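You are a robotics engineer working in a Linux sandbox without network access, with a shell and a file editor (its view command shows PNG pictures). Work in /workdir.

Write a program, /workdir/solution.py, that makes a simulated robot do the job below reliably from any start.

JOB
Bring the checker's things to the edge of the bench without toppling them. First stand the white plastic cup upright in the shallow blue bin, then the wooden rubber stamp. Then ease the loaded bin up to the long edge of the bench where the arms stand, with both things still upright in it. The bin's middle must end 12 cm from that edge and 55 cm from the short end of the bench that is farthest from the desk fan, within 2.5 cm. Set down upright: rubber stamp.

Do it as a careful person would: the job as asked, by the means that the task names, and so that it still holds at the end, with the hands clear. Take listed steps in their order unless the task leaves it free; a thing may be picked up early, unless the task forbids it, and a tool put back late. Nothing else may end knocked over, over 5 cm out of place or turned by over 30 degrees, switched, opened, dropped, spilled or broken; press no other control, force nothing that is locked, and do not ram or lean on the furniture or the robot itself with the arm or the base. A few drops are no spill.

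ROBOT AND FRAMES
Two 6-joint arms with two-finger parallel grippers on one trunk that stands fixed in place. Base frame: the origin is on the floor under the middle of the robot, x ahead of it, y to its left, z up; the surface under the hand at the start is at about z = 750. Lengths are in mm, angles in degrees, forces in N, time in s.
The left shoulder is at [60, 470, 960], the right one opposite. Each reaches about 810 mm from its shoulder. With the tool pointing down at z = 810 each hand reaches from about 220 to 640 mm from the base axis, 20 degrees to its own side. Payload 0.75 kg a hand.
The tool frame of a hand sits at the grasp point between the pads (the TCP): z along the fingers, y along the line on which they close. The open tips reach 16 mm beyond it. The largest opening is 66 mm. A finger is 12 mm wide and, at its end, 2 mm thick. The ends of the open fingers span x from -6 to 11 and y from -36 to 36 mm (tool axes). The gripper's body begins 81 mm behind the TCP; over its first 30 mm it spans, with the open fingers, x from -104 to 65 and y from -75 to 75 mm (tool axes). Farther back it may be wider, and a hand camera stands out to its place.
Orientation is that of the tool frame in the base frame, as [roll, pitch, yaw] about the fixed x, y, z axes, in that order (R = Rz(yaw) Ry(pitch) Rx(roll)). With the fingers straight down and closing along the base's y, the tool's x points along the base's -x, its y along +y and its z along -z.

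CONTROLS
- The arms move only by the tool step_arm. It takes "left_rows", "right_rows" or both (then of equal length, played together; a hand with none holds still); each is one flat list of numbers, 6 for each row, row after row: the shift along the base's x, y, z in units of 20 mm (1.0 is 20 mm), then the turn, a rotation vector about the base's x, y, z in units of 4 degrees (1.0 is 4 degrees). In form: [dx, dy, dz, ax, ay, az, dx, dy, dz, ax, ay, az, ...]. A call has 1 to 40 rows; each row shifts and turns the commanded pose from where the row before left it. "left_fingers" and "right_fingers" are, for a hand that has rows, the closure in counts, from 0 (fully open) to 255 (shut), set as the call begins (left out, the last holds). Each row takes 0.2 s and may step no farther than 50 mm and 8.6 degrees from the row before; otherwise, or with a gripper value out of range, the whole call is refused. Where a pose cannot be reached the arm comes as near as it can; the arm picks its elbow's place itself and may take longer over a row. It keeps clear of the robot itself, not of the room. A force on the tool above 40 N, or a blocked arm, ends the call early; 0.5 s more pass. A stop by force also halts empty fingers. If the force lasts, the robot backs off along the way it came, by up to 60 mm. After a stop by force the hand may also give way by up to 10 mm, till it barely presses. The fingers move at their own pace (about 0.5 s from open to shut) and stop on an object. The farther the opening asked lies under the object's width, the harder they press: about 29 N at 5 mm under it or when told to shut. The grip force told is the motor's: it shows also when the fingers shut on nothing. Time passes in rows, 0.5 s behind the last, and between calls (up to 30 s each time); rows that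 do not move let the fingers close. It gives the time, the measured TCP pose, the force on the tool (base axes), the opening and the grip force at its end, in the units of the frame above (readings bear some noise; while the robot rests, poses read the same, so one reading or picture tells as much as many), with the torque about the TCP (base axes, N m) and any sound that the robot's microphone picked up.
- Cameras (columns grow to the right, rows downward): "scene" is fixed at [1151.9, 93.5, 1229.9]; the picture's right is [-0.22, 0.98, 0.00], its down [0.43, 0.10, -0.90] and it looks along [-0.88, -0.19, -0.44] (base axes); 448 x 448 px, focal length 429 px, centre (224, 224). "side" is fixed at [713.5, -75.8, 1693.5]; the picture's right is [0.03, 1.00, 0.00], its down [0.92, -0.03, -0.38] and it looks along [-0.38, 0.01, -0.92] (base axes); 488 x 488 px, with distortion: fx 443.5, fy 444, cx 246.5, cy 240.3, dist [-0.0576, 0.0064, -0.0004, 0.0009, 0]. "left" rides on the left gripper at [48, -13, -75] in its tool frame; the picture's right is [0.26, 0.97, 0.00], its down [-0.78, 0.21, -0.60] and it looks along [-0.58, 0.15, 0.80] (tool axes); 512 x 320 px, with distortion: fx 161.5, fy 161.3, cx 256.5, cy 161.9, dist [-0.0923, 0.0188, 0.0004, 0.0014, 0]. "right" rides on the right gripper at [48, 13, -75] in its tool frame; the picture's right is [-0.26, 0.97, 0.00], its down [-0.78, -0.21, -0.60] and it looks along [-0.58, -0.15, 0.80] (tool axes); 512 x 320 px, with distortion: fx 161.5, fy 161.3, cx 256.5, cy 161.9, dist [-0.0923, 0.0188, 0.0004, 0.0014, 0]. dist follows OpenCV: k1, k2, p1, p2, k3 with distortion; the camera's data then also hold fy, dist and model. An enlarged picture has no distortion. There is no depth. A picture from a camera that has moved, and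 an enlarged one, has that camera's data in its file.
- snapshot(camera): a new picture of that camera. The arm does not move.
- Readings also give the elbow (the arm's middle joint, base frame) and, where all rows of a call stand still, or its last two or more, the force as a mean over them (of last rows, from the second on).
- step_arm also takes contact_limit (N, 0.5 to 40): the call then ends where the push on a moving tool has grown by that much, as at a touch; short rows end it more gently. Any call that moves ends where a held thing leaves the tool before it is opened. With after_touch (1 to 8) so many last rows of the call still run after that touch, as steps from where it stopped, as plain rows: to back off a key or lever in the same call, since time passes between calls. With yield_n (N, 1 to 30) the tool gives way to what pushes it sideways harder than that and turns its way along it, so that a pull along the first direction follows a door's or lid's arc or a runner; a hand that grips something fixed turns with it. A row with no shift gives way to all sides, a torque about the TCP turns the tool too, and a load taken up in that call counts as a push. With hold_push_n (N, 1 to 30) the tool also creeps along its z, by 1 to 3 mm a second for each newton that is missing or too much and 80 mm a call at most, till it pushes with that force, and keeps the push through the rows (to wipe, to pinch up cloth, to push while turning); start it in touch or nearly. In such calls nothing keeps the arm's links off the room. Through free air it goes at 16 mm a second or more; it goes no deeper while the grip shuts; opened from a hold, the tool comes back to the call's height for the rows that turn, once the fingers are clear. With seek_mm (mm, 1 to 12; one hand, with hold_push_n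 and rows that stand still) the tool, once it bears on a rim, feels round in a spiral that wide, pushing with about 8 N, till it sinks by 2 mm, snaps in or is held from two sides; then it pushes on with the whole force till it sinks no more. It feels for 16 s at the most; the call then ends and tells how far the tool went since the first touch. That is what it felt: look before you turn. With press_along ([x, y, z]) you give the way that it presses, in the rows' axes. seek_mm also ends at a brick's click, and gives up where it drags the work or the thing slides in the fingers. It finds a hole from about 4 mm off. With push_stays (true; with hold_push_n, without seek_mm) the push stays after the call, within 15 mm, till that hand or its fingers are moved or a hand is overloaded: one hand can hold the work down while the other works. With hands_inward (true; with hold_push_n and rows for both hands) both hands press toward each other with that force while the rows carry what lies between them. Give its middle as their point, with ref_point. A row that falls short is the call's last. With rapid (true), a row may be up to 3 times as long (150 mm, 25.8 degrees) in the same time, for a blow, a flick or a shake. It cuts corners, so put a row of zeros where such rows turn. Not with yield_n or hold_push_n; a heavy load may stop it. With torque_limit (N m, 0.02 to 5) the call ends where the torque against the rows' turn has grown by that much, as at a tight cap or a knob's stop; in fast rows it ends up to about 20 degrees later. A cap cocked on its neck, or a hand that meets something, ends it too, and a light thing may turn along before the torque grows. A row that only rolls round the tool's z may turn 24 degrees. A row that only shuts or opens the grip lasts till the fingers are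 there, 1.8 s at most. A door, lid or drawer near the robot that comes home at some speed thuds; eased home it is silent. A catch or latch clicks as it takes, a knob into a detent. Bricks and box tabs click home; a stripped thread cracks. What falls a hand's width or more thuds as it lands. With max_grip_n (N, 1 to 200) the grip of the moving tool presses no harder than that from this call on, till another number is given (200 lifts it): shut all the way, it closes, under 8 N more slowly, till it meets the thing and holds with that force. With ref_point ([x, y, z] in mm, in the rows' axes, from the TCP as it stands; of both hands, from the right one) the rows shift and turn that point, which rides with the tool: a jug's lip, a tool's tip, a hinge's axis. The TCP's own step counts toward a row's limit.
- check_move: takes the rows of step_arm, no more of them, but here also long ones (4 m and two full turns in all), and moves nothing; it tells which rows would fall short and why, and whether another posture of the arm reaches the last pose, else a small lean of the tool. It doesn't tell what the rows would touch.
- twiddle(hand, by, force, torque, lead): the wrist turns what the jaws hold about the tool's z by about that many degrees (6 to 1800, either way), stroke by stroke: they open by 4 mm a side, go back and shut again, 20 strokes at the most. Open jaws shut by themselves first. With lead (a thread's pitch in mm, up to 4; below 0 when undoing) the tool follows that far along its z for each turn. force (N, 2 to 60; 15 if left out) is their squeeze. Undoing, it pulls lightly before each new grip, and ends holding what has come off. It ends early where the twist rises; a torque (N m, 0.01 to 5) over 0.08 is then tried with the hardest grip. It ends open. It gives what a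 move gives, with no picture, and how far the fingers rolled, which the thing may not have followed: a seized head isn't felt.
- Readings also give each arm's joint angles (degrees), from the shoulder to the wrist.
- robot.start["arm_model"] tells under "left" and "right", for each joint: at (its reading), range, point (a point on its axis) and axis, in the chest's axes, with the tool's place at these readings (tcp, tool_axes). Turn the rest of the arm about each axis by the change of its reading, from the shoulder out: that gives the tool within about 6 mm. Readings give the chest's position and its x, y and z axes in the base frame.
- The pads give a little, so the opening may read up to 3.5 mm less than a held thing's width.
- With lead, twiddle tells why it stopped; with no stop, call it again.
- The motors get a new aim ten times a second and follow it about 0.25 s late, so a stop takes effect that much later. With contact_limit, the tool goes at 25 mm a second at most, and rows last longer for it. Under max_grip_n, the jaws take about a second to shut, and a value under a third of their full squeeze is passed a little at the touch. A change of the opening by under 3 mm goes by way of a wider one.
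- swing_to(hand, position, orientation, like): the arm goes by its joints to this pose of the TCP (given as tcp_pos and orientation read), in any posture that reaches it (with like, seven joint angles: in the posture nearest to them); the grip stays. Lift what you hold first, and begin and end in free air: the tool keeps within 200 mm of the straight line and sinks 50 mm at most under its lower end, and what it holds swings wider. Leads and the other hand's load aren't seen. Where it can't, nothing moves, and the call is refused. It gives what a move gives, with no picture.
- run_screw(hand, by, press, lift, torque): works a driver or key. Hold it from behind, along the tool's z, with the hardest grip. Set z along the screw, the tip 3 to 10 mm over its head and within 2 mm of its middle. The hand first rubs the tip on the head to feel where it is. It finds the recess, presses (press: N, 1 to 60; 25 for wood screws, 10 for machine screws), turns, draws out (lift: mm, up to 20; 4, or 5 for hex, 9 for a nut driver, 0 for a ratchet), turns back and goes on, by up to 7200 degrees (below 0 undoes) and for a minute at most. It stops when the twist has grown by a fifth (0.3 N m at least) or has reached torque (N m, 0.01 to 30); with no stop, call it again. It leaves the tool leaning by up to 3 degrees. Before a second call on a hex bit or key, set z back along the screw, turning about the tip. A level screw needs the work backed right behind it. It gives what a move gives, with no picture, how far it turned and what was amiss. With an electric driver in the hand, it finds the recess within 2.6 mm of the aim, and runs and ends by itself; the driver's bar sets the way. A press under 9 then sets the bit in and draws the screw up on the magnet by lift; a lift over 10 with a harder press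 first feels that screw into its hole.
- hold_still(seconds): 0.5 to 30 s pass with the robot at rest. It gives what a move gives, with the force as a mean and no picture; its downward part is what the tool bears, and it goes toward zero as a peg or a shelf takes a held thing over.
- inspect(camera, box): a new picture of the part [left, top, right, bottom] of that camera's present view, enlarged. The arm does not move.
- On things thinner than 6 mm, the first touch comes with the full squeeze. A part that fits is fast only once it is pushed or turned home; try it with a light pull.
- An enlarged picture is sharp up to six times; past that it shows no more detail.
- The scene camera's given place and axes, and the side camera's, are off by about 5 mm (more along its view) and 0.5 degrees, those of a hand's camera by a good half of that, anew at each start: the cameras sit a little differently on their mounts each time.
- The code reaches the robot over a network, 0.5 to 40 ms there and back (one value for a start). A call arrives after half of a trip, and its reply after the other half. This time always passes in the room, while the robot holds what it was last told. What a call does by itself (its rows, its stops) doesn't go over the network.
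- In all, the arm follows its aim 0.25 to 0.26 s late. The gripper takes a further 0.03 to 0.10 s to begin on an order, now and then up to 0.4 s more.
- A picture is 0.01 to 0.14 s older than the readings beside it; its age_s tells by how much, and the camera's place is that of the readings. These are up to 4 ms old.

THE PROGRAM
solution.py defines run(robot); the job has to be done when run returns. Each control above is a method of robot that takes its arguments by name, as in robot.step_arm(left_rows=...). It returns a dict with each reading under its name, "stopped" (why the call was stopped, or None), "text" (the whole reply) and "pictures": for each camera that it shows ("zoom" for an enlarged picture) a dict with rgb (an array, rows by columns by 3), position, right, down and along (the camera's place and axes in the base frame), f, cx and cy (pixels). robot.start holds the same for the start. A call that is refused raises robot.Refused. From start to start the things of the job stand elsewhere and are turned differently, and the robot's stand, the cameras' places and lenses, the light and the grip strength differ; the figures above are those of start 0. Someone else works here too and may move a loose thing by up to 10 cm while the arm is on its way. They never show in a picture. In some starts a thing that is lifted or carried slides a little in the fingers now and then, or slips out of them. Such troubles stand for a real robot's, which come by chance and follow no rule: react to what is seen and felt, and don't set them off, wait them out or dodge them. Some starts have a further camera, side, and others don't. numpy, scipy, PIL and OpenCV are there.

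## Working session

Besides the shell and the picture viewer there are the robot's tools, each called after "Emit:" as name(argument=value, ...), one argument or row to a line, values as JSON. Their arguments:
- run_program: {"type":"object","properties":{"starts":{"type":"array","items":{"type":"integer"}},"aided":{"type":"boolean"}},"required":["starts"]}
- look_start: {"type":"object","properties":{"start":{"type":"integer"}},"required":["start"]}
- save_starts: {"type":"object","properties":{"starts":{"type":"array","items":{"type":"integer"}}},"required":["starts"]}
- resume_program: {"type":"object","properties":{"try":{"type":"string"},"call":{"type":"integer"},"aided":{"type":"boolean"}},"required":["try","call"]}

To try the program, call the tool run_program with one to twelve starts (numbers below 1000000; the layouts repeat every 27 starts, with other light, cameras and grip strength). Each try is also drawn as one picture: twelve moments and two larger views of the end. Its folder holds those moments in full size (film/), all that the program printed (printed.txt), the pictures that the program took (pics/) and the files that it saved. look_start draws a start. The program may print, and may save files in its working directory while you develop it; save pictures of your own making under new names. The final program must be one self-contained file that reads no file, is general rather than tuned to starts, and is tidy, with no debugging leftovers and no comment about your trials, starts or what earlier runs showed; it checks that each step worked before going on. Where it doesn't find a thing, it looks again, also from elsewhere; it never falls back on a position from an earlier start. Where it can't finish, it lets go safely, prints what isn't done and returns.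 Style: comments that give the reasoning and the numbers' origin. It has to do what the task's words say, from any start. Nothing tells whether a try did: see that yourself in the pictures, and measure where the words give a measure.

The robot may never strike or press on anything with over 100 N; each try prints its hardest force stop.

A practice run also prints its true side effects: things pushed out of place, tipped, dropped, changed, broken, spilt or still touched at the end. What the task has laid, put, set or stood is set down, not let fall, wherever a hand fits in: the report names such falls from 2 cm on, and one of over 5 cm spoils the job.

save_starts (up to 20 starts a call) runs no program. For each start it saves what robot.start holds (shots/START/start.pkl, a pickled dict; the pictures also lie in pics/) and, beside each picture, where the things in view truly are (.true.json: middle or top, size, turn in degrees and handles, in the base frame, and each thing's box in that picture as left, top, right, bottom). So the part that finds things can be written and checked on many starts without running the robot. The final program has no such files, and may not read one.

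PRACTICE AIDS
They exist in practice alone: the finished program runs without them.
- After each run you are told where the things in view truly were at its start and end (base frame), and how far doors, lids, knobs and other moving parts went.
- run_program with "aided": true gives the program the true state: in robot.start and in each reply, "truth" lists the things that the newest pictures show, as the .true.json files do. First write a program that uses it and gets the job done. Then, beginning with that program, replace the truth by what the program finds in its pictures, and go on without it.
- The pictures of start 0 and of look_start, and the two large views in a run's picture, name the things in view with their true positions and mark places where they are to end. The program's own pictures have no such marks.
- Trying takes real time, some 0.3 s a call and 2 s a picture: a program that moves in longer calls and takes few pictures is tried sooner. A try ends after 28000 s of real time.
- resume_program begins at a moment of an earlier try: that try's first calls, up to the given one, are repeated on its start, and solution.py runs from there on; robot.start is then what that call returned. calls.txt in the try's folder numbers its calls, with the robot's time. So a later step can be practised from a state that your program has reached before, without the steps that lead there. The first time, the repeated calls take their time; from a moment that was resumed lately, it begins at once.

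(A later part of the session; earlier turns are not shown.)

Emit:
run_program(
  starts=[157,184,211,177,178,179,180,181,182,183,185,186],
)

```text
start 157: the program ran to its end; ended at 301 s after 273 calls; force stops 0; side effects: none; picture: runs/039_start157/film.png
truly, at the start (base frame, mm): reject cup middle [410.0, -389.0, 800.0], turned 54.0 degrees; shallow blue bin top [586.0, -159.0, 754.0], turned 180.0 degrees; rubber stamp middle [365.0, 352.0, 788.0], turned -91.0 degrees; shallow bin middle [586.0, -159.0, 789.0], turned 180.0 degrees; bare bench strip top [320.0, -100.0, 750.0], turned 90.0 degrees; dial middle [505.0, 250.0, 798.0], turned to 0.0 degrees (shut 0.0, open 355.0); nozzle cap middle [585.0, -365.0, 838.0], turned 65.0 degrees; clockwork timer middle [505.0, 250.0, 767.0], turned -110.0 degrees; fresh glue bottle middle [585.0, -365.0, 798.0], turned 65.0 degrees; nozzle cap middle [650.0, -420.0, 838.0], turned 115.0 degrees; fresh glue bottle middle [650.0, -420.0, 798.0], turned 115.0 degrees; batch card middle [520.0, 390.0, 751.0], turned 94.0 degrees; tyre bag middle [743.0, -312.0, 775.0]
truly, at the end (base frame, mm): reject cup middle [279.0, 41.0, 804.0], turned 59.0 degrees; shallow blue bin top [313.0, 129.0, 754.0], turned 180.0 degrees; rubber stamp middle [272.0, 174.0, 792.0], turned -165.0 degrees; shallow bin middle [313.0, 129.0, 789.0], turned 180.0 degrees; bare bench strip top [320.0, -100.0, 750.0], turned 90.0 degrees; bench scale tare button middle [529.0, -645.0, 769.0], slid to -0.0 (shut 0.0, open 2.0); ink pad middle [545.0, 535.0, 758.0], turned 90.0 degrees; nozzle cap middle [585.0, -365.0, 838.0], turned 65.0 degrees; batch card middle [520.0, 390.0, 751.0], turned 94.0 degrees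; bench scale middle [615.0, -590.0, 759.0], turned -90.0 degrees; nozzle cap middle [650.0, -420.0, 838.0], turned 115.0 degrees; fresh glue bottle middle [585.0, -365.0, 798.0], turned 65.0 degrees; desk fan vanes middle [611.0, -877.0, 1015.0], turned to 0.0 degrees (shut 0.0, open 180.0); dial middle [505.0, 250.0, 798.0], turned to 0.0 degrees (shut 0.0, open 355.0)
truly, parts that move: dial turns from 0 (shut) to 355 (open) degrees: 0 at the start, 0 to 0 on the way, 0 at the end; bench scale tare button slides from 0 (shut) to 2 (open) mm: -0 at the start, -0 to -0 on the way, -0 at the end; desk fan vanes turns from 0 (shut) to 180 (open) degrees: 0 at the start, 0 to 0 on the way, 0 at the end
Done: cup and stamp stand in the bin at its place.
goal [312.7 129. ] bin [313.2 130.1]

start 184: the program ran to its end; ended at 308 s after 284 calls; force stops 0; side effects: none; picture: runs/039_start184/film.png
truly, at the start (base frame, mm): reject cup middle [410.0, -389.0, 800.0], turned 54.0 degrees; shallow blue bin top [586.0, -159.0, 754.0], turned 180.0 degrees; rubber stamp middle [365.0, 352.0, 788.0], turned -91.0 degrees; shallow bin middle [586.0, -159.0, 789.0], turned 180.0 degrees; bare bench strip top [320.0, -100.0, 750.0], turned 90.0 degrees; nozzle cap middle [585.0, -365.0, 838.0], turned 65.0 degrees; dial middle [505.0, 250.0, 798.0], turned to 0.0 degrees (shut 0.0, open 355.0); clockwork timer middle [505.0, 250.0, 767.0], turned -110.0 degrees; fresh glue bottle middle [585.0, -365.0, 798.0], turned 65.0 degrees; nozzle cap middle [650.0, -420.0, 838.0], turned 115.0 degrees; fresh glue bottle middle [650.0, -420.0, 798.0], turned 115.0 degrees; batch card middle [520.0, 390.0, 751.0], turned 94.0 degrees; tyre bag middle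 [743.0, -312.0, 775.0]
truly, at the end (base frame, mm): reject cup middle [279.0, 43.0, 804.0], turned 64.0 degrees; shallow blue bin top [312.0, 131.0, 754.0], turned -179.0 degrees; rubber stamp middle [273.0, 150.0, 792.0], turned -149.0 degrees; shallow bin middle [312.0, 131.0, 789.0], turned -179.0 degrees; bare bench strip top [320.0, -100.0, 750.0], turned 90.0 degrees; bench scale tare button middle [529.0, -645.0, 769.0], slid to -0.0 (shut 0.0, open 2.0); ink pad middle [545.0, 535.0, 758.0], turned 90.0 degrees; nozzle cap middle [585.0, -365.0, 838.0], turned 65.0 degrees; batch card middle [520.0, 390.0, 751.0], turned 94.0 degrees; bench scale middle [615.0, -590.0, 759.0], turned -90.0 degrees; nozzle cap middle [650.0, -420.0, 838.0], turned 115.0 degrees; fresh glue bottle middle [585.0, -365.0, 798.0], turned 65.0 degrees; desk fan vanes middle [611.0, -877.0, 1015.0], turned to 0.0 degrees (shut 0.0, open 180.0); dial middle [505.0, 250.0, 798.0], turned to 0.0 degrees (shut 0.0, open 355.0)
truly, parts that move: dial turns from 0 (shut) to 355 (open) degrees: 0 at the start, 0 to 0 on the way, 0 at the end; bench scale tare button slides from 0 (shut) to 2 (open) mm: -0 at the start, -0 to -0 on the way, -0 at the end; desk fan vanes turns from 0 (shut) to 180 (open) degrees: 0 at the start, 0 to 0 on the way, 0 at the end
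Done: cup and stamp stand in the bin at its place.
goal [316.  128.9] bin [314.9 132. ]

start 211: the program ran to its end; ended at 320 s after 288 calls; force stops 0; side effects: none; picture: runs/039_start211/film.png
truly, at the start (base frame, mm): reject cup middle [410.0, -389.0, 800.0], turned 54.0 degrees; shallow blue bin top [586.0, -159.0, 754.0], turned -180.0 degrees; rubber stamp middle [365.0, 352.0, 788.0], turned -91.0 degrees; shallow bin middle [586.0, -159.0, 789.0], turned -180.0 degrees; bare bench strip top [320.0, -100.0, 750.0], turned 90.0 degrees; dial middle [505.0, 250.0, 798.0], turned to 0.0 degrees (shut 0.0, open 355.0); clockwork timer middle [505.0, 250.0, 767.0], turned -110.0 degrees; batch card middle [520.0, 390.0, 751.0], turned 94.0 degrees; nozzle cap middle [585.0, -365.0, 838.0], turned 65.0 degrees; fresh glue bottle middle [585.0, -365.0, 798.0], turned 65.0 degrees; plain toy head middle [812.0, 61.0, 783.0], turned -106.0 degrees; plain toy head middle [810.0, 119.0, 784.0], turned 159.0 degrees; plain toy head middle [808.0, 156.0, 779.0], turned -61.0 degrees; plain toy head middle [822.0, 91.0, 789.0], turned -146.0 degrees; plain toy head middle [814.0, 104.0, 771.0], turned 172.0 degrees; plain toy head middle [815.0, -7.0, 781.0], turned -90.0 degrees
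truly, at the end (base frame, mm): reject cup middle [271.0, 44.0, 804.0], turned 70.0 degrees; shallow blue bin top [311.0, 135.0, 754.0], turned 179.0 degrees; rubber stamp middle [269.0, 180.0, 792.0], turned -164.0 degrees; shallow bin middle [311.0, 135.0, 789.0], turned 179.0 degrees; bare bench strip top [320.0, -100.0, 750.0], turned 90.0 degrees; bench scale tare button middle [529.0, -645.0, 769.0], slid to -0.0 (shut 0.0, open 2.0); ink pad middle [545.0, 535.0, 758.0], turned 90.0 degrees; nozzle cap middle [585.0, -365.0, 838.0], turned 65.0 degrees; batch card middle [520.0, 390.0, 751.0], turned 94.0 degrees; nozzle cap middle [650.0, -420.0, 838.0], turned 115.0 degrees; bench scale middle [615.0, -590.0, 759.0], turned -90.0 degrees; fresh glue bottle middle [585.0, -365.0, 798.0], turned 65.0 degrees; desk fan vanes middle [611.0, -876.0, 1015.0], turned to 0.0 degrees (shut 0.0, open 180.0); dial middle [505.0, 250.0, 798.0], turned to 0.0 degrees (shut 0.0, open 355.0)
truly, parts that move: dial turns from 0 (shut) to 355 (open) degrees: 0 at the start, 0 to 0 on the way, 0 at the end; bench scale tare button slides from 0 (shut) to 2 (open) mm: -0 at the start, -0 to -0 on the way, -0 at the end; desk fan vanes turns from 0 (shut) to 180 (open) degrees: 0 at the start, 0 to 0 on the way, 0 at the end
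Done: cup and stamp stand in the bin at its place.
goal [312.8 128. ] bin [311.6 134.6]

start 177: the program ran to its end; ended at 242 s after 200 calls; force stops 0; side effects: none; picture: runs/039_start177/film.png
truly, at the start (base frame, mm): reject cup middle [330.0, -405.0, 800.0], turned -108.0 degrees; shallow blue bin top [553.0, -59.0, 754.0], turned 180.0 degrees; rubber stamp middle [315.0, 99.0, 788.0], turned -61.0 degrees; shallow bin middle [553.0, -59.0, 789.0], turned 180.0 degrees; bare bench strip top [320.0, -100.0, 750.0], turned 90.0 degrees; nozzle cap middle [585.0, -365.0, 838.0], turned 65.0 degrees; dial middle [505.0, 250.0, 798.0], turned to 0.0 degrees (shut 0.0, open 355.0); clockwork timer middle [505.0, 250.0, 767.0], turned -110.0 degrees; fresh glue bottle middle [585.0, -365.0, 798.0], turned 65.0 degrees; nozzle cap middle [650.0, -420.0, 838.0], turned 115.0 degrees; fresh glue bottle middle [650.0, -420.0, 798.0], turned 115.0 degrees; batch card middle [520.0, 390.0, 751.0], turned 94.0 degrees; tyre bag middle [743.0, -312.0, 775.0]; flask lid middle [843.0, -195.0, 947.0], turned 90.0 degrees
truly, at the end (base frame, mm): reject cup middle [330.0, 35.0, 804.0], turned -64.0 degrees; shallow blue bin top [311.0, 125.0, 754.0], turned 179.0 degrees; rubber stamp middle [270.0, 126.0, 792.0], turned -121.0 degrees; shallow bin middle [311.0, 125.0, 789.0], turned 179.0 degrees; bare bench strip top [320.0, -100.0, 750.0], turned 90.0 degrees; bench scale tare button middle [529.0, -645.0, 769.0], slid to -0.0 (shut 0.0, open 2.0); ink pad middle [545.0, 535.0, 758.0], turned 90.0 degrees; nozzle cap middle [585.0, -365.0, 838.0], turned 65.0 degrees; batch card middle [520.0, 390.0, 751.0], turned 94.0 degrees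; bench scale middle [615.0, -590.0, 759.0], turned -90.0 degrees; nozzle cap middle [650.0, -420.0, 838.0], turned 115.0 degrees; desk fan vanes middle [611.0, -877.0, 1015.0], turned to 0.0 degrees (shut 0.0, open 180.0); fresh glue bottle middle [585.0, -365.0, 798.0], turned 65.0 degrees
truly, parts that move: dial turns from 0 (shut) to 355 (open) degrees: 0 at the start, 0 to 0 on the way, 0 at the end; bench scale tare button slides from 0 (shut) to 2 (open) mm: -0 at the start, -0 to -0 on the way, -0 at the end; desk fan vanes turns from 0 (shut) to 180 (open) degrees: 0 at the start, 0 to 0 on the way, 0 at the end
Done: cup and stamp stand in the bin at its place.
goal [315.1 127. ] bin [312.5 127.4]

start 178: the program ran to its end; ended at 239 s after 207 calls; force stops 0; side effects: none; picture: runs/039_start178/film.png
truly, at the start (base frame, mm): reject cup middle [418.0, -372.0, 800.0], turned -173.0 degrees; shallow blue bin top [509.0, -134.0, 754.0], turned 180.0 degrees; rubber stamp middle [325.0, 134.0, 788.0], turned -135.0 degrees; shallow bin middle [509.0, -134.0, 789.0], turned 180.0 degrees; bare bench strip top [370.0, -100.0, 750.0], turned 90.0 degrees; nozzle cap middle [635.0, -365.0, 838.0], turned 65.0 degrees; fresh glue bottle middle [635.0, -365.0, 798.0], turned 65.0 degrees; nozzle cap middle [700.0, -420.0, 838.0], turned 115.0 degrees; dial middle [555.0, 250.0, 798.0], turned to 0.0 degrees (shut 0.0, open 355.0); clockwork timer middle [555.0, 250.0, 767.0], turned -110.0 degrees; fresh glue bottle middle [700.0, -420.0, 798.0], turned 115.0 degrees
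truly, at the end (base frame, mm): reject cup middle [316.0, 42.0, 804.0], turned -172.0 degrees; shallow blue bin top [355.0, 130.0, 754.0], turned 179.0 degrees; rubber stamp middle [356.0, 195.0, 792.0], turned -151.0 degrees; shallow bin middle [355.0, 130.0, 789.0], turned 179.0 degrees; bare bench strip top [370.0, -100.0, 750.0], turned 90.0 degrees; bench scale tare button middle [579.0, -645.0, 769.0], slid to -0.0 (shut 0.0, open 2.0); ink pad middle [595.0, 535.0, 758.0], turned 90.0 degrees; batch card middle [570.0, 390.0, 751.0], turned 94.0 degrees; nozzle cap middle [635.0, -365.0, 838.0], turned 65.0 degrees
truly, parts that move: dial turns from 0 (shut) to 355 (open) degrees: 0 at the start, 0 to 0 on the way, 0 at the end; bench scale tare button slides from 0 (shut) to 2 (open) mm: -0 at the start, -0 to -0 on the way, -0 at the end
Done: cup and stamp stand in the bin at its place.
goal [360.5 130.5] bin [356.9 132.6]

start 179: the program ran to its end; ended at 237 s after 197 calls; force stops 0; side effects: none; picture: runs/039_start179/film.png
truly, at the start (base frame, mm): reject cup middle [344.0, -289.0, 800.0], turned 96.0 degrees; shallow blue bin top [548.0, -28.0, 754.0], turned 180.0 degrees; rubber stamp middle [423.0, 199.0, 788.0], turned -140.0 degrees; shallow bin middle [548.0, -28.0, 789.0], turned 180.0 degrees; bare bench strip top [370.0, -50.0, 750.0], turned 90.0 degrees; dial middle [555.0, 300.0, 798.0], turned to 0.0 degrees (shut 0.0, open 355.0); clockwork timer middle [555.0, 300.0, 767.0], turned -110.0 degrees; batch card middle [570.0, 440.0, 751.0], turned 94.0 degrees; nozzle cap middle [635.0, -315.0, 838.0], turned 65.0 degrees; fresh glue bottle middle [635.0, -315.0, 798.0], turned 65.0 degrees
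truly, at the end (base frame, mm): reject cup middle [341.0, 93.0, 804.0], turned 131.0 degrees; shallow blue bin top [357.0, 180.0, 754.0], turned 179.0 degrees; rubber stamp middle [319.0, 250.0, 792.0], turned -134.0 degrees; shallow bin middle [357.0, 180.0, 789.0], turned 179.0 degrees; bare bench strip top [370.0, -50.0, 750.0], turned 90.0 degrees; batch card middle [570.0, 440.0, 751.0], turned 94.0 degrees; ink pad middle [595.0, 585.0, 758.0], turned 90.0 degrees; dial middle [555.0, 300.0, 798.0], turned to 0.0 degrees (shut 0.0, open 355.0)
truly, parts that move: dial turns from 0 (shut) to 355 (open) degrees: 0 at the start, 0 to 0 on the way, 0 at the end; bench scale tare button slides from 0 (shut) to 2 (open) mm: -0 at the start, -0 to -0 on the way, -0 at the end; desk fan vanes turns from 0 (shut) to 180 (open) degrees: 0 at the start, 0 to 0 on the way, 0 at the end
Done: cup and stamp stand in the bin at its place.
goal [356.3 180.7] bin [356.4 180.6]

start 180: the program ran to its end; ended at 241 s after 200 calls; force stops 0; side effects: none; picture: runs/039_start180/film.png
truly, at the start (base frame, mm): reject cup middle [401.0, -282.0, 800.0], turned 133.0 degrees; shallow blue bin top [535.0, -21.0, 754.0], turned -180.0 degrees; rubber stamp middle [385.0, 185.0, 788.0], turned -77.0 degrees; shallow bin middle [535.0, -21.0, 789.0], turned -180.0 degrees; bare bench strip top [370.0, -50.0, 750.0], turned 90.0 degrees; dial middle [555.0, 300.0, 798.0], turned to 0.0 degrees (shut 0.0, open 355.0); nozzle cap middle [635.0, -315.0, 838.0], turned 65.0 degrees; clockwork timer middle [555.0, 300.0, 767.0], turned -110.0 degrees; fresh glue bottle middle [635.0, -315.0, 798.0], turned 65.0 degrees; nozzle cap middle [700.0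, -370.0, 838.0], turned 115.0 degrees
truly, at the end (base frame, mm): reject cup middle [334.0, 91.0, 804.0], turned 176.0 degrees; shallow blue bin top [355.0, 179.0, 754.0], turned 179.0 degrees; rubber stamp middle [317.0, 247.0, 792.0], turned -47.0 degrees; shallow bin middle [355.0, 179.0, 789.0], turned 179.0 degrees; bare bench strip top [370.0, -50.0, 750.0], turned 90.0 degrees; batch card middle [570.0, 440.0, 751.0], turned 94.0 degrees; ink pad middle [595.0, 585.0, 758.0], turned 90.0 degrees; dial middle [555.0, 300.0, 798.0], turned to 0.0 degrees (shut 0.0, open 355.0)
truly, parts that move: dial turns from 0 (shut) to 355 (open) degrees: 0 at the start, 0 to 0 on the way, 0 at the end; bench scale tare button slides from 0 (shut) to 2 (open) mm: -0 at the start, -0 to -0 on the way, -0 at the end; desk fan vanes turns from 0 (shut) to 180 (open) degrees: 0 at the start, 0 to 0 on the way, 0 at the end
Done: cup and stamp stand in the bin at its place.
goal [358.6 175.1] bin [355.9 178.4]

start 181: the program ran to its end; ended at 344 s after 328 calls; force stops 0; side effects: stamp tipped; picture: runs/039_start181/film.png
truly, at the start (base frame, mm): reject cup middle [304.0, -274.0, 800.0], turned 156.0 degrees; shallow blue bin top [550.0, -155.0, 754.0], turned -180.0 degrees; rubber stamp middle [433.0, 211.0, 788.0], turned 43.0 degrees; shallow bin middle [550.0, -155.0, 789.0], turned -180.0 degrees; bare bench strip top [370.0, -150.0, 750.0], turned 90.0 degrees; dial middle [555.0, 200.0, 798.0], turned to 0.0 degrees (shut 0.0, open 355.0); clockwork timer middle [555.0, 200.0, 767.0], turned -110.0 degrees; nozzle cap middle [635.0, -415.0, 838.0], turned 65.0 degrees; fresh glue bottle middle [635.0, -415.0, 798.0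], turned 65.0 degrees; batch card middle [570.0, 340.0, 751.0], turned 94.0 degrees
truly, at the end (base frame, mm): reject cup middle [392.0, -243.0, 804.0], turned -176.0 degrees; shallow blue bin top [369.0, -156.0, 754.0], turned -179.0 degrees; rubber stamp middle [323.0, -102.0, 769.0], turned 17.0 degrees; shallow bin middle [369.0, -156.0, 789.0], turned -179.0 degrees; bare bench strip top [370.0, -150.0, 750.0], turned 90.0 degrees; nozzle cap middle [635.0, -415.0, 838.0], turned 65.0 degrees; ink pad middle [595.0, 485.0, 758.0], turned 90.0 degrees
truly, parts that move: dial turns from 0 (shut) to 355 (open) degrees: 0 at the start, 0 to 0 on the way, 0 at the end; bench scale tare button slides from 0 (shut) to 2 (open) mm: -0 at the start, -0 to -0 on the way, -0 at the end
Looking again: no hand reaches into the bin
Looking again: no hand reaches into the bin
Looking again: no hand reaches into the bin
Looking again: no hand reaches into the bin
Looking again: no hand reaches into the bin
Looking again: no hand reaches into the bin
Looking again: no hand reaches into the bin
Looking again: no hand reaches into the bin
Not done: the stamp does not stand in the bin; the bin is not at its place; the end state could not be checked (no hand reaches into the bin)
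goal [358.8  78.2] bin [ 368.8 -153.7]

start 182: the program ran to its end; ended at 299 s after 261 calls; force stops 0; side effects: none; picture: runs/039_start182/film.png
truly, at the start (base frame, mm): reject cup middle [298.0, -392.0, 800.0], turned -86.0 degrees; shallow blue bin top [625.0, -111.0, 754.0], turned 180.0 degrees; rubber stamp middle [439.0, 181.0, 788.0], turned 115.0 degrees; shallow bin middle [625.0, -111.0, 789.0], turned 180.0 degrees; bare bench strip top [370.0, -150.0, 750.0], turned 90.0 degrees; dial middle [555.0, 200.0, 798.0], turned to 0.0 degrees (shut 0.0, open 355.0); clockwork timer middle [555.0, 200.0, 767.0], turned -110.0 degrees; nozzle cap middle [635.0, -415.0, 838.0], turned 65.0 degrees; fresh glue bottle middle [635.0, -415.0, 798.0], turned 65.0 degrees; nozzle cap middle [700.0, -470.0, 838.0], turned 115.0 degrees; batch card middle [570.0, 340.0, 751.0], turned 94.0 degrees
truly, at the end (base frame, mm): reject cup middle [380.0, -13.0, 804.0], turned -77.0 degrees; shallow blue bin top [360.0, 76.0, 754.0], turned 179.0 degrees; rubber stamp middle [317.0, 52.0, 792.0], turned 45.0 degrees; shallow bin middle [360.0, 76.0, 789.0], turned 179.0 degrees; bare bench strip top [370.0, -150.0, 750.0], turned 90.0 degrees; nozzle cap middle [635.0, -415.0, 838.0], turned 65.0 degrees; ink pad middle [595.0, 485.0, 758.0], turned 90.0 degrees
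truly, parts that move: dial turns from 0 (shut) to 355 (open) degrees: 0 at the start, 0 to 0 on the way, 0 at the end; bench scale tare button slides from 0 (shut) to 2 (open) mm: -0 at the start, -0 to -0 on the way, -0 at the end
Done: cup and stamp stand in the bin at its place.
goal [360.8  77.1] bin [362.2  79.1]

start 183: the program ran to its end; ended at 234 s after 206 calls; force stops 0; side effects: none; picture: runs/039_start183/film.png
truly, at the start (base frame, mm): reject cup middle [417.0, -233.0, 800.0], turned -141.0 degrees; shallow blue bin top [558.0, 27.0, 754.0], turned -180.0 degrees; rubber stamp middle [223.0, 208.0, 788.0], turned 151.0 degrees; shallow bin middle [558.0, 27.0, 789.0], turned -180.0 degrees; bare bench strip top [320.0, -100.0, 750.0], turned 90.0 degrees; dial middle [505.0, 250.0, 798.0], turned to 0.0 degrees (shut 0.0, open 355.0); clockwork timer middle [505.0, 250.0, 767.0], turned -110.0 degrees; batch card middle [520.0, 390.0, 751.0], turned 94.0 degrees; nozzle cap middle [585.0, -365.0, 838.0], turned 65.0 degrees; fresh glue bottle middle [585.0, -365.0, 798.0], turned 65.0 degrees
truly, at the end (base frame, mm): reject cup middle [295.0, 38.0, 804.0], turned -124.0 degrees; shallow blue bin top [311.0, 129.0, 754.0], turned -179.0 degrees; rubber stamp middle [267.0, 195.0, 792.0], turned 121.0 degrees; shallow bin middle [311.0, 129.0, 789.0], turned -179.0 degrees; bare bench strip top [320.0, -100.0, 750.0], turned 90.0 degrees; bench scale tare button middle [529.0, -645.0, 769.0], slid to -0.0 (shut 0.0, open 2.0); ink pad middle [545.0, 535.0, 758.0], turned 90.0 degrees; nozzle cap middle [585.0, -365.0, 838.0], turned 65.0 degrees; batch card middle [520.0, 390.0, 751.0], turned 94.0 degrees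; bench scale middle [615.0, -590.0, 759.0], turned -90.0 degrees; nozzle cap middle [650.0, -420.0, 838.0], turned 115.0 degrees; fresh glue bottle middle [585.0, -365.0, 798.0], turned 65.0 degrees; desk fan vanes middle [611.0, -876.0, 1015.0], turned to 0.0 degrees (shut 0.0, open 180.0); dial middle [505.0, 250.0, 798.0], turned to 0.0 degrees (shut 0.0, open 355.0)
truly, parts that move: dial turns from 0 (shut) to 355 (open) degrees: 0 at the start, 0 to 0 on the way, 0 at the end; bench scale tare button slides from 0 (shut) to 2 (open) mm: -0 at the start, -0 to -0 on the way, -0 at the end; desk fan vanes turns from 0 (shut) to 180 (open) degrees: 0 at the start, 0 to 0 on the way, 0 at the end
Done: cup and stamp stand in the bin at its place.
goal [313.9 129. ] bin [312.1 130.8]

start 185: the program ran to its end; ended at 303 s after 266 calls; force stops 0; side effects: none; picture: runs/039_start185/film.png
truly, at the start (base frame, mm): reject cup middle [394.0, -361.0, 800.0], turned 131.0 degrees; shallow blue bin top [576.0, -167.0, 754.0], turned -180.0 degrees; rubber stamp middle [331.0, 272.0, 788.0], turned 2.0 degrees; shallow bin middle [576.0, -167.0, 789.0], turned -180.0 degrees; bare bench strip top [370.0, -100.0, 750.0], turned 90.0 degrees; nozzle cap middle [635.0, -365.0, 838.0], turned 65.0 degrees; fresh glue bottle middle [635.0, -365.0, 798.0], turned 65.0 degrees; dial middle [555.0, 250.0, 798.0], turned to 0.0 degrees (shut 0.0, open 355.0); nozzle cap middle [700.0, -420.0, 838.0], turned 115.0 degrees; clockwork timer middle [555.0, 250.0, 767.0], turned -110.0 degrees
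truly, at the end (base frame, mm): reject cup middle [378.0, 34.0, 804.0], turned 167.0 degrees; shallow blue bin top [357.0, 125.0, 754.0], turned -180.0 degrees; rubber stamp middle [315.0, 146.0, 792.0], turned -60.0 degrees; shallow bin middle [357.0, 125.0, 789.0], turned -180.0 degrees; bare bench strip top [370.0, -100.0, 750.0], turned 90.0 degrees; bench scale tare button middle [579.0, -645.0, 769.0], slid to -0.0 (shut 0.0, open 2.0); ink pad middle [595.0, 535.0, 758.0], turned 90.0 degrees; batch card middle [570.0, 390.0, 751.0], turned 94.0 degrees; nozzle cap middle [635.0, -365.0, 838.0], turned 65.0 degrees
truly, parts that move: dial turns from 0 (shut) to 355 (open) degrees: 0 at the start, 0 to 0 on the way, 0 at the end; bench scale tare button slides from 0 (shut) to 2 (open) mm: -0 at the start, -0 to -0 on the way, -0 at the end
Done: cup and stamp stand in the bin at its place.
goal [354.7 120.7] bin [352.9 121.2]

start 186: the program ran to its end; ended at 253 s after 213 calls; force stops 0; side effects: none; picture: runs/039_start186/film.png
truly, at the start (base frame, mm): reject cup middle [314.0, -113.0, 800.0], turned 87.0 degrees; shallow blue bin top [572.0, -1.0, 754.0], turned -180.0 degrees; rubber stamp middle [339.0, 169.0, 788.0], turned 75.0 degrees; shallow bin middle [572.0, -1.0, 789.0], turned -180.0 degrees; bare bench strip top [370.0, -50.0, 750.0], turned 90.0 degrees; dial middle [555.0, 300.0, 798.0], turned to 0.0 degrees (shut 0.0, open 355.0); clockwork timer middle [555.0, 300.0, 767.0], turned -110.0 degrees; batch card middle [570.0, 440.0, 751.0], turned 94.0 degrees; nozzle cap middle [635.0, -315.0, 838.0], turned 65.0 degrees; fresh glue bottle middle [635.0, -315.0, 798.0], turned 65.0 degrees
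truly, at the end (base frame, mm): reject cup middle [331.0, 89.0, 804.0], turned 117.0 degrees; shallow blue bin top [353.0, 180.0, 754.0], turned 178.0 degrees; rubber stamp middle [311.0, 250.0, 792.0], turned 102.0 degrees; shallow bin middle [353.0, 180.0, 789.0], turned 178.0 degrees; bare bench strip top [370.0, -50.0, 750.0], turned 90.0 degrees; bench scale tare button middle [579.0, -595.0, 769.0], slid to -0.0 (shut 0.0, open 2.0); batch card middle [570.0, 440.0, 751.0], turned 94.0 degrees; ink pad middle [595.0, 585.0, 758.0], turned 90.0 degrees; dial middle [555.0, 300.0, 798.0], turned to 0.0 degrees (shut 0.0, open 355.0)
truly, parts that move: dial turns from 0 (shut) to 355 (open) degrees: 0 at the start, 0 to 0 on the way, 0 at the end; bench scale tare button slides from 0 (shut) to 2 (open) mm: -0 at the start, -0 to -0 on the way, -0 at the end; desk fan vanes turns from 0 (shut) to 180 (open) degrees: 0 at the start, 0 to 0 on the way, 0 at the end
Done: cup and stamp stand in the bin at its place.
goal [356.6 176.1] bin [350.7 179.7]
```

```bash
cd /workdir && grep -v " reg \|edge\|fan" runs/039_start181/log.txt | cut -c1-130 | sed -n 30,92p
```

```text
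 177 lift True
 182  move right [ 541.4 -223.6  958.9] [ 1.5  0.2 -2. ] [ 0.2 -0.   0.1]
 185 look 15 hand cup [ 571.  -242.8  871.5] tilt 0.0 yaw 29.8 q 0.90;
 185   held [ 14.6 -28.2  86. ] [ -9.2  -4.  -56.4] gap 2.7 slid 0.49 low 871.38
 186 look 16 ok bin [ 549.6 -153.   750. ] tilt 0.0 yaw 0.2 q 0.69;
 186 look 17 ok bin [ 549.5 -153.1  750. ] tilt 0.0 yaw 0.2 q 0.69;
 190 look 18 ok stamp [432.6 213.2 750. ] tilt 0.0 yaw 42.6 q 0.72;
 190 others moved cup False
 196  move right [ 541.5 -223.3  859.1] [-0.7  0.5  0.7] [ 0.  -0.1  0.4]
 199 look 19 hand cup [ 569.9 -241.8  774.7] tilt 0.0 yaw 30.4 q 0.94;
 199   held [ 14.1 -28.6  86.1] [ -9.   -3.7 -56.5] gap 2.7 slid 0.71 low 774.54
 201  move right [ 541.5 -223.3  838.2] [ 0.3  0.5 -0.8] [0.1 0.1 0.1]
 204 look 20 hand cup [ 570.8 -241.5  752.4] tilt 0.0 yaw 30.1 q 0.95;
 204   held [ 13.7 -28.6  86.1] [ -8.8  -3.5 -56.5] gap 2.7 slid 0.86 low 752.08
 207  move right [ 542.4 -223.6  893.1] [ -7.7  -3.2 -29.2] [-1.3  3.  -0.1]
 209  move right [ 542.4 -223.6  913. ] [4.2 3.1 0.3] [ 0.1 -0.2  0.2]
 212 look 21 ok cup [ 571.  -241.7  754. ] tilt 0.0 yaw -7.4 q 0.96;
 214 way cost 7.6 left [435.  211.3 791.2] yaw -32 tilt 10 RELAY
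 217  move right [ 310. -560. 1060.] [ 4.2  0.5 18.7] [-1.2 -0.9  0.1]
 221  move left [435.  211.3 900. ] [ 1.   0.  -0.2] [0.2 0.  0.1]
 226 look 22 ok stamp [433.7 212.2 750. ] tilt 0.0 yaw 43.3 q 0.77;
 229 look 23 ok bin [ 550.4 -153.2  750. ] tilt 0.0 yaw -0.1 q 0.68;
 230 look 24 ok cup [ 570.4 -243.   754. ] tilt 0.0 yaw -10.2 q 0.95;
 230 others moved stamp False
 232  move left [435.6 211.  847.2] [ 0.2 -2.  -0.2] [-0.2 -0.3 -0.3]
 236 look 25 ok stamp [433.6 211.9 750. ] tilt 0.0 yaw 44.5 q 0.79;
 238  move left [435.5 210.7 791.2] [-0.3  0.4  0.2] [ 0.1  0.2 -0.1]
 242 look 26 ok stamp [433.8 212.2 750. ] tilt 0.0 yaw 43.5 q 0.69;
 243 take True 23.7 25.0
 247  move left [435.4 211.  816.5] [ 0.6 -0.4 -0.4] [0.  0.1 0. ]
 250 look 27 hand stamp [435.4 211.7 775. ] tilt 0.6 yaw 43.2 q 0.71;
 250   held [ 8.   0.3 40.7] [ -9.   -0.1 -56.6] gap 23.7 slid 0.5 low 774.8
 253  move left [435.4 211.  911.5] [ 4.5 -3.  -0.7] [-0.1 -0.2  0.2]
 256 look 28 hand stamp [440.4 208.7 869.3] tilt 5.2 yaw 43.8 q 0.80;
 256   held [ 7.2  0.6 40.7] [ -4.7  -0.2 -57.1] gap 23.7 slid 1.94 low 867.57
 256 lift True
 260  move left [340.3  -3.6 911.2] [ 1.5 -1.3  3.6] [-0.6 -0.2 -0. ]
 263 look 29 hand stamp [341.2  -1.  873.6] tilt 1.4 yaw 13.4 q 0.58;
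 263   held [ 7.5  1.7 40.7] [ -6.8  -0.6 -56.9] gap 23.3 slid 1.34 low 873.21
 264 look 30 ok bin [ 548.  -153.7  750. ] tilt 0.0 yaw 179.6 q 0.70;
 264 look 31 ok bin [ 548.1 -153.8  750. ] tilt 0.0 yaw 179.9 q 0.70;
 265 look 32 ok cup [ 570.5 -242.9  754. ] tilt 0.0 yaw -7.2 q 0.85;
 265 others moved stamp False
 270  move left [339.   -2.9 811.3] [-0.5 -1.2  0.7] [ 0.1 -0.2 -0. ]
 274 look 33 hand stamp [338.3  -0.6 770.5] tilt 0.4 yaw 14.9 q 0.64;
 274   held [ 7.8  2.1 40.6] [ -7.7  -0.8 -56.8] gap 23.3 slid 1.43 low 770.29
 276  move left [339.   -2.9 790.5] [ 2.2 -1.5  3.7] [-0.3 -0.2  0.1]
 278 look 34 hand stamp [341.4  -1.8 753.1] tilt 0.0 yaw 14.7 q 0.62;
 278   held [ 7.5  2.1 40.6] [ -7.5  -0.8 -56.8] gap 23.3 slid 1.36 low 752.95
 281  move left [341.1  -4.5 849.9] [ -3.8   6.3 -26.3] [ 2.3  1.4 -0.1]
 282  move left [341.1  -4.5 900. ] [ 2.7 -3.8 -0.6] [-0.2  0.3  0.1]
 286 look 35 ok stamp [341.6  -1.7 750. ] tilt 0.0 yaw 15.7 q 0.72;
 287 way cost 0.4 right [342.7   0.3 791.2] yaw 61 tilt 10 
 290  move left [ 310.  560. 1060.] [ 2.8 -5.5 27.8] [-0.2 -2.9  0.2]
 293  move right [342.7   0.3 900. ] [-0.9 -3.2 -1.7] [-0.1 -0.6 -0.8]
 299 look 36 ok stamp [342.   -0.1 750. ] tilt 0.0 yaw 16.2 q 0.73;
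 303 look 37 ok bin [ 551.  -152.4  750. ] tilt 0.0 yaw -0.4 q 0.70;
 303 look 38 ok cup [ 570.4 -242.9  754. ] tilt 0.0 yaw -9.6 q 0.95;
 303 others moved stamp False
 305  move right [343.1   1.9 847.2] [-0.2  0.8  0.2] [ 0.3 -0.2  0.3]
 308 look 39 ok stamp [341.8  -0.2 750. ] tilt 0.0 yaw 15.8 q 0.75;
 311  move right [342.9   1.8 791.2] [ 1.  -0.4 -1.6] [-0.2  0.  -0.3]
 315 look 40 ok stamp [342.6   0.2 750. ] tilt 0.0 yaw 16.6 q 0.75;
```

```bash
cd /workdir; grep -v " reg \|edge\|fan" runs/039_start181/log.txt | cut -c1-170 | sed -n 85,190p
```

```text
 299 look 36 ok stamp [342.   -0.1 750. ] tilt 0.0 yaw 16.2 q 0.73;
 303 look 37 ok bin [ 551.  -152.4  750. ] tilt 0.0 yaw -0.4 q 0.70;
 303 look 38 ok cup [ 570.4 -242.9  754. ] tilt 0.0 yaw -9.6 q 0.95;
 303 others moved stamp False
 305  move right [343.1   1.9 847.2] [-0.2  0.8  0.2] [ 0.3 -0.2  0.3]
 308 look 39 ok stamp [341.8  -0.2 750. ] tilt 0.0 yaw 15.8 q 0.75;
 311  move right [342.9   1.8 791.2] [ 1.  -0.4 -1.6] [-0.2  0.  -0.3]
 315 look 40 ok stamp [342.6   0.2 750. ] tilt 0.0 yaw 16.6 q 0.75;
 317 take True 23.6 25.2
 320  move right [344.3   1.7 815.1] [ 0.5 -2.1 -4. ] [-0.7  0.2 -0.1]
 323 look 41 hand stamp [343.7  -0.9 770.9] tilt 0.0 yaw 16.3 q 0.65;
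 323   held [ 7.   0.5 39.5] [ -8.7  -0.1 -56.7] gap 23.6 slid 1.15 low 770.71
 325  move right [344.3   1.7 910.1] [ 3.5  5.8 -0.4] [ 0.1 -0.  -0. ]
 328 look 42 hand stamp [349.    6.9 869.9] tilt 0.0 yaw 18.4 q 0.62;
 328   held [ 7.  -0.9 39.5] [ -9.9   0.5 -56.5] gap 22.4 slid 2.29 low 869.68
 328 lift True
 334  move right [ 508.  -130.9  914.1] [1.2 1.6 4. ] [ 0.6 -0.8 -0.4]
 336 look 43 hand stamp [ 511.  -129.6  877.5] tilt 0.0 yaw -16.9 q 0.55;
 336   held [ 5.8 -1.5 39.7] [ -9.9   0.7 -56.5] gap 22.5 slid 3.64 low 877.11
 337 look 44 ok bin [ 550.6 -153.3  750. ] tilt 0.0 yaw -179.8 q 0.72;
 337 look 45 ok bin [ 550.5 -152.8  750. ] tilt 0.0 yaw 0.3 q 0.71;
 337 look 46 ok cup [ 571.3 -243.1  754. ] tilt 0.0 yaw -1.3 q 0.94;
 337 others moved stamp False
 344  move right [ 506.7 -131.1  814.2] [-1.3 -0.2 -4. ] [-0.1  0.3  0.1]
 346 look 47 hand stamp [ 506.8 -132.3  770.1] tilt 0.0 yaw -14.5 q 0.62;
 346   held [ 5.9 -2.1 39.7] [-10.8   1.  -56.3] gap 22.1 slid 4.29 low 769.52
 348  move right [ 506.7 -131.1  793.6] [1.2 1.8 8.3] [ 0.4 -0.3 -0. ]
 351 look 48 hand stamp [ 509.7 -130.2  761.8] tilt 0.0 yaw -14.5 q 0.51;
 351   held [ 6.1 -2.3 39.6] [-11.6   1.1 -56.1] gap 22.1 slid 4.71 low 761.19
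 353  move right [ 506.7 -131.1  793.9] [-1.1 -0.4  1.2] [-0.1 -0.3 -0.1]
 355 look 49 hand stamp [ 507.4 -132.8  755. ] tilt 0.0 yaw -14.6 q 0.51;
 355   held [ 6.1 -2.3 39.6] [-11.6   1.1 -56.1] gap 22.2 slid 4.71 low 754.42
 358  move right [ 505.2 -131.8  849.7] [ -6.6  -4.8 -29.1] [-1.9  2.6  0.3]
 359  move right [ 505.2 -131.8  900. ] [ 4.6  2.7 -3.3] [-0.2  0.1 -0.1]
 362 look 50 ok stamp [ 512.6 -136.8  767.3] tilt 88.0 yaw -163.9 q 0.77;
 362 righting way None
 362 slide cost 0.3 right [ 452.6 -153.7  816. ] yaw 90 tilt 0 [-60.   -0.2   0. ]
 367  move right [ 452.6 -153.7  900. ] [-2.9  0.4 -0.7] [-0.   0.3  0.8]
 369 look 51 ok bin [ 549.3 -153.4  750. ] tilt 0.0 yaw -179.7 q 0.71;
 371 look 52 ok cup [ 570.6 -242.2  754. ] tilt 0.0 yaw -7.4 q 0.95;
 372 look 53 ok stamp [ 512.2 -136.8  767.3] tilt 88.0 yaw -164.3 q 0.70;
 372 others moved bin False
 375  move right [ 451.3 -153.7  872. ] [-0.4  0.4  2.5] [ 0.5 -0.6 -0.4]
 377 look 54 ok bin [ 549.2 -153.8  750. ] tilt 0.0 yaw -179.8 q 0.70;
 379  move right [ 451.2 -154.2  816. ] [-0.6  0.3  0.4] [0.  0.1 0.1]
 382 look 55 ok bin [ 548.7 -153.3  750. ] tilt 0.0 yaw 0.3 q 0.71;
 384 take True 12.7 25.7
 386  move right [ 420.6 -153.9  817.5] [ 8.3 -2.8 -1.5] [-0.1 -0.6 -0.4]
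 389  move right [ 390.6 -154.   817.5] [-0.9  0.3 -1.4] [ 0.   0.1 -0. ]
 392  move right [ 383.  -152.8  869.5] [ -5.7  -3.2 -15.2] [-1.6  1.7  0.2]
 394  move right [ 383.  -152.8  900. ] [ 1.8  2.1 -0.7] [-0.2 -0.3  0.1]
 400 look 56 ok bin [ 487.2 -153.   750. ] tilt 0.0 yaw 0.8 q 0.73;
 401 look 57 ok cup [ 509.  -241.8  754. ] tilt 0.0 yaw -6.8 q 0.95;
 401 look 58 ok stamp [ 449.7 -137.2  767.3] tilt 88.0 yaw -164.4 q 0.71;
 401 righting way None
 402 slide cost 0.3 right [ 389.2 -154.3  816. ] yaw 91 tilt 0 [-60.   -0.8  -0. ]
 405  move left [ 310.  560. 1060.] [ 3.9 -1.9  0.4] [-0.6  0.4  0.1]
 411  move right [ 389.2 -154.3  900. ] [ 1.  -0.   0.4] [0.2 0.2 0.2]
 414 look 59 ok bin [ 487.2 -152.9  750. ] tilt 0.0 yaw 0.8 q 0.70;
 416 look 60 ok cup [ 509.2 -241.2  754. ] tilt 0.0 yaw -5.3 q 0.92;
 417 look 61 ok stamp [ 450.7 -136.8  767.3] tilt 88.0 yaw -163.8 q 0.73;
 417 others moved bin False
 419  move right [ 389.2 -154.2  872. ] [-0.6  1.6 -0.1] [ 0.  -0.3  0.1]
 421 look 62 ok bin [ 486.6 -153.1  750. ] tilt 0.0 yaw 0.7 q 0.70;
 422  move right [ 388.6 -154.4  816. ] [-1.6 -0.4 -0.5] [-0.1 -0.1 -0.1]
 425 look 63 ok bin [ 488.1 -153.2  750. ] tilt 0.0 yaw 1.4 q 0.71;
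 426  move right [ 390.1 -154.5  816. ] [1.5 0.1 0.8] [-0.1  0.2  0.1]
 427 take True 12.9 25.1
 430  move right [ 361.6 -154.8  817.8] [ 8.1 -0.6 -1.3] [ 0.2 -0.5 -0.2]
 432  move right [ 331.6 -155.2  817.8] [-0.4  0.3 -1.1] [-0.4  0.  -0.2]
 435  move right [ 326.6 -154.9  870.7] [ -4.2  -2.2 -10.2] [-1.3  1.   0.3]
 436  move right [ 326.6 -154.9  900. ] [ 0.9  1.4 -0.2] [-0.1 -0.1  0.3]
 442 look 64 ok bin [ 429.7 -153.9  750. ] tilt 0.0 yaw 0.6 q 0.73;
 443 look 65 ok cup [ 451.  -241.9  754. ] tilt 0.0 yaw -0.1 q 0.93;
 444 look 66 ok stamp [ 393.7 -137.2  767.3] tilt 88.0 yaw -163.3 q 0.73;
 444 righting way None
 445 slide cost 0.2 right [ 331.7 -154.8  816. ] yaw 91 tilt 0 [-60.   -0.6  -0. ]
 448  move left [ 310.  560. 1060.] [ 1.2 -3.8  2.8] [-0.4  0.1  0.1]
 453  move right [ 331.7 -154.8  900. ] [0.3 0.8 0.7] [ 0.3 -0.1  0.2]
 454 look 67 ok bin [ 429.4 -154.4  750. ] tilt 0.0 yaw 0.5 q 0.69;
 457 look 68 ok cup [ 451.  -241.5  754. ] tilt 0.0 yaw -3.8 q 0.91;
 458 look 69 ok stamp [ 393.1 -137.3  767.3] tilt 88.0 yaw -163.7 q 0.74;
 458 others moved bin False
 459  move right [ 331.4 -155.3  872. ] [1.  0.3 1.4] [-0.2  0.1  0.2]
 461 look 70 ok bin [ 429.  -153.9  750. ] tilt 0.0 yaw 0.6 q 0.70;
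 465  move right [ 331.  -154.9  816. ] [-0.3 -0.1 -0.3] [-0.2  0.2  0. ]
 467 look 71 ok bin [ 429.2 -153.1  750. ] tilt 0.0 yaw 0.6 q 0.71;
 468 take True 12.9 25.0
 471  move right [ 300.7 -155.4  816.8] [ 8.1  0.8 -1.3] [ 0.1 -0.7 -0.5]
 473  move right [ 270.7 -155.7  816.8] [-0.9 -0.9 -1.8] [-0.2  0.   0.1]
 476  move right [ 266.9 -155.2  871.7] [-4.4 -4.3 -9.2] [-1.3  1.1  0.3]
 477  move right [ 266.9 -155.2  900. ] [ 0.5  2.3 -2.4] [-0.   0.2  0.2]
 483 look 72 ok bin [ 369.  -154.3  750. ] tilt 0.0 yaw 0.4 q 0.73;
 484 look 73 ok cup [ 390.8 -241.8  754. ] tilt 0.0 yaw -2.8 q 0.90;
 485 look 74 ok stamp [ 333.2 -136.9  767.3] tilt 88.0 yaw -163.1 q 0.74;
 485 righting way None
 485 TROUBLE no hand reaches into the bin
 490 look 75 ok bin [ 368.6 -154.   750. ] tilt 0.0 yaw -179.7 q 0.73;
 491 look 76 ok cup [ 390.9 -241.5  754. ] tilt 0.0 yaw 0.2 q 0.90;
 492 look 77 ok stamp [ 333.1 -137.   767.3] tilt 88.0 yaw -163.3 q 0.74;
 492 righting way None
 492 TROUBLE no hand reaches into the bin
 497 look 78 ok bin [ 368.7 -154.2  750. ] tilt 0.0 yaw -179.7 q 0.73;
 498 look 79 ok cup [ 390.8 -241.8  754. ] tilt 0.0 yaw 3.7 q 0.90;
 499 look 80 ok stamp [ 333.  -137.   767.3] tilt 88.0 yaw -163.4 q 0.74;
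 499 righting way None
```

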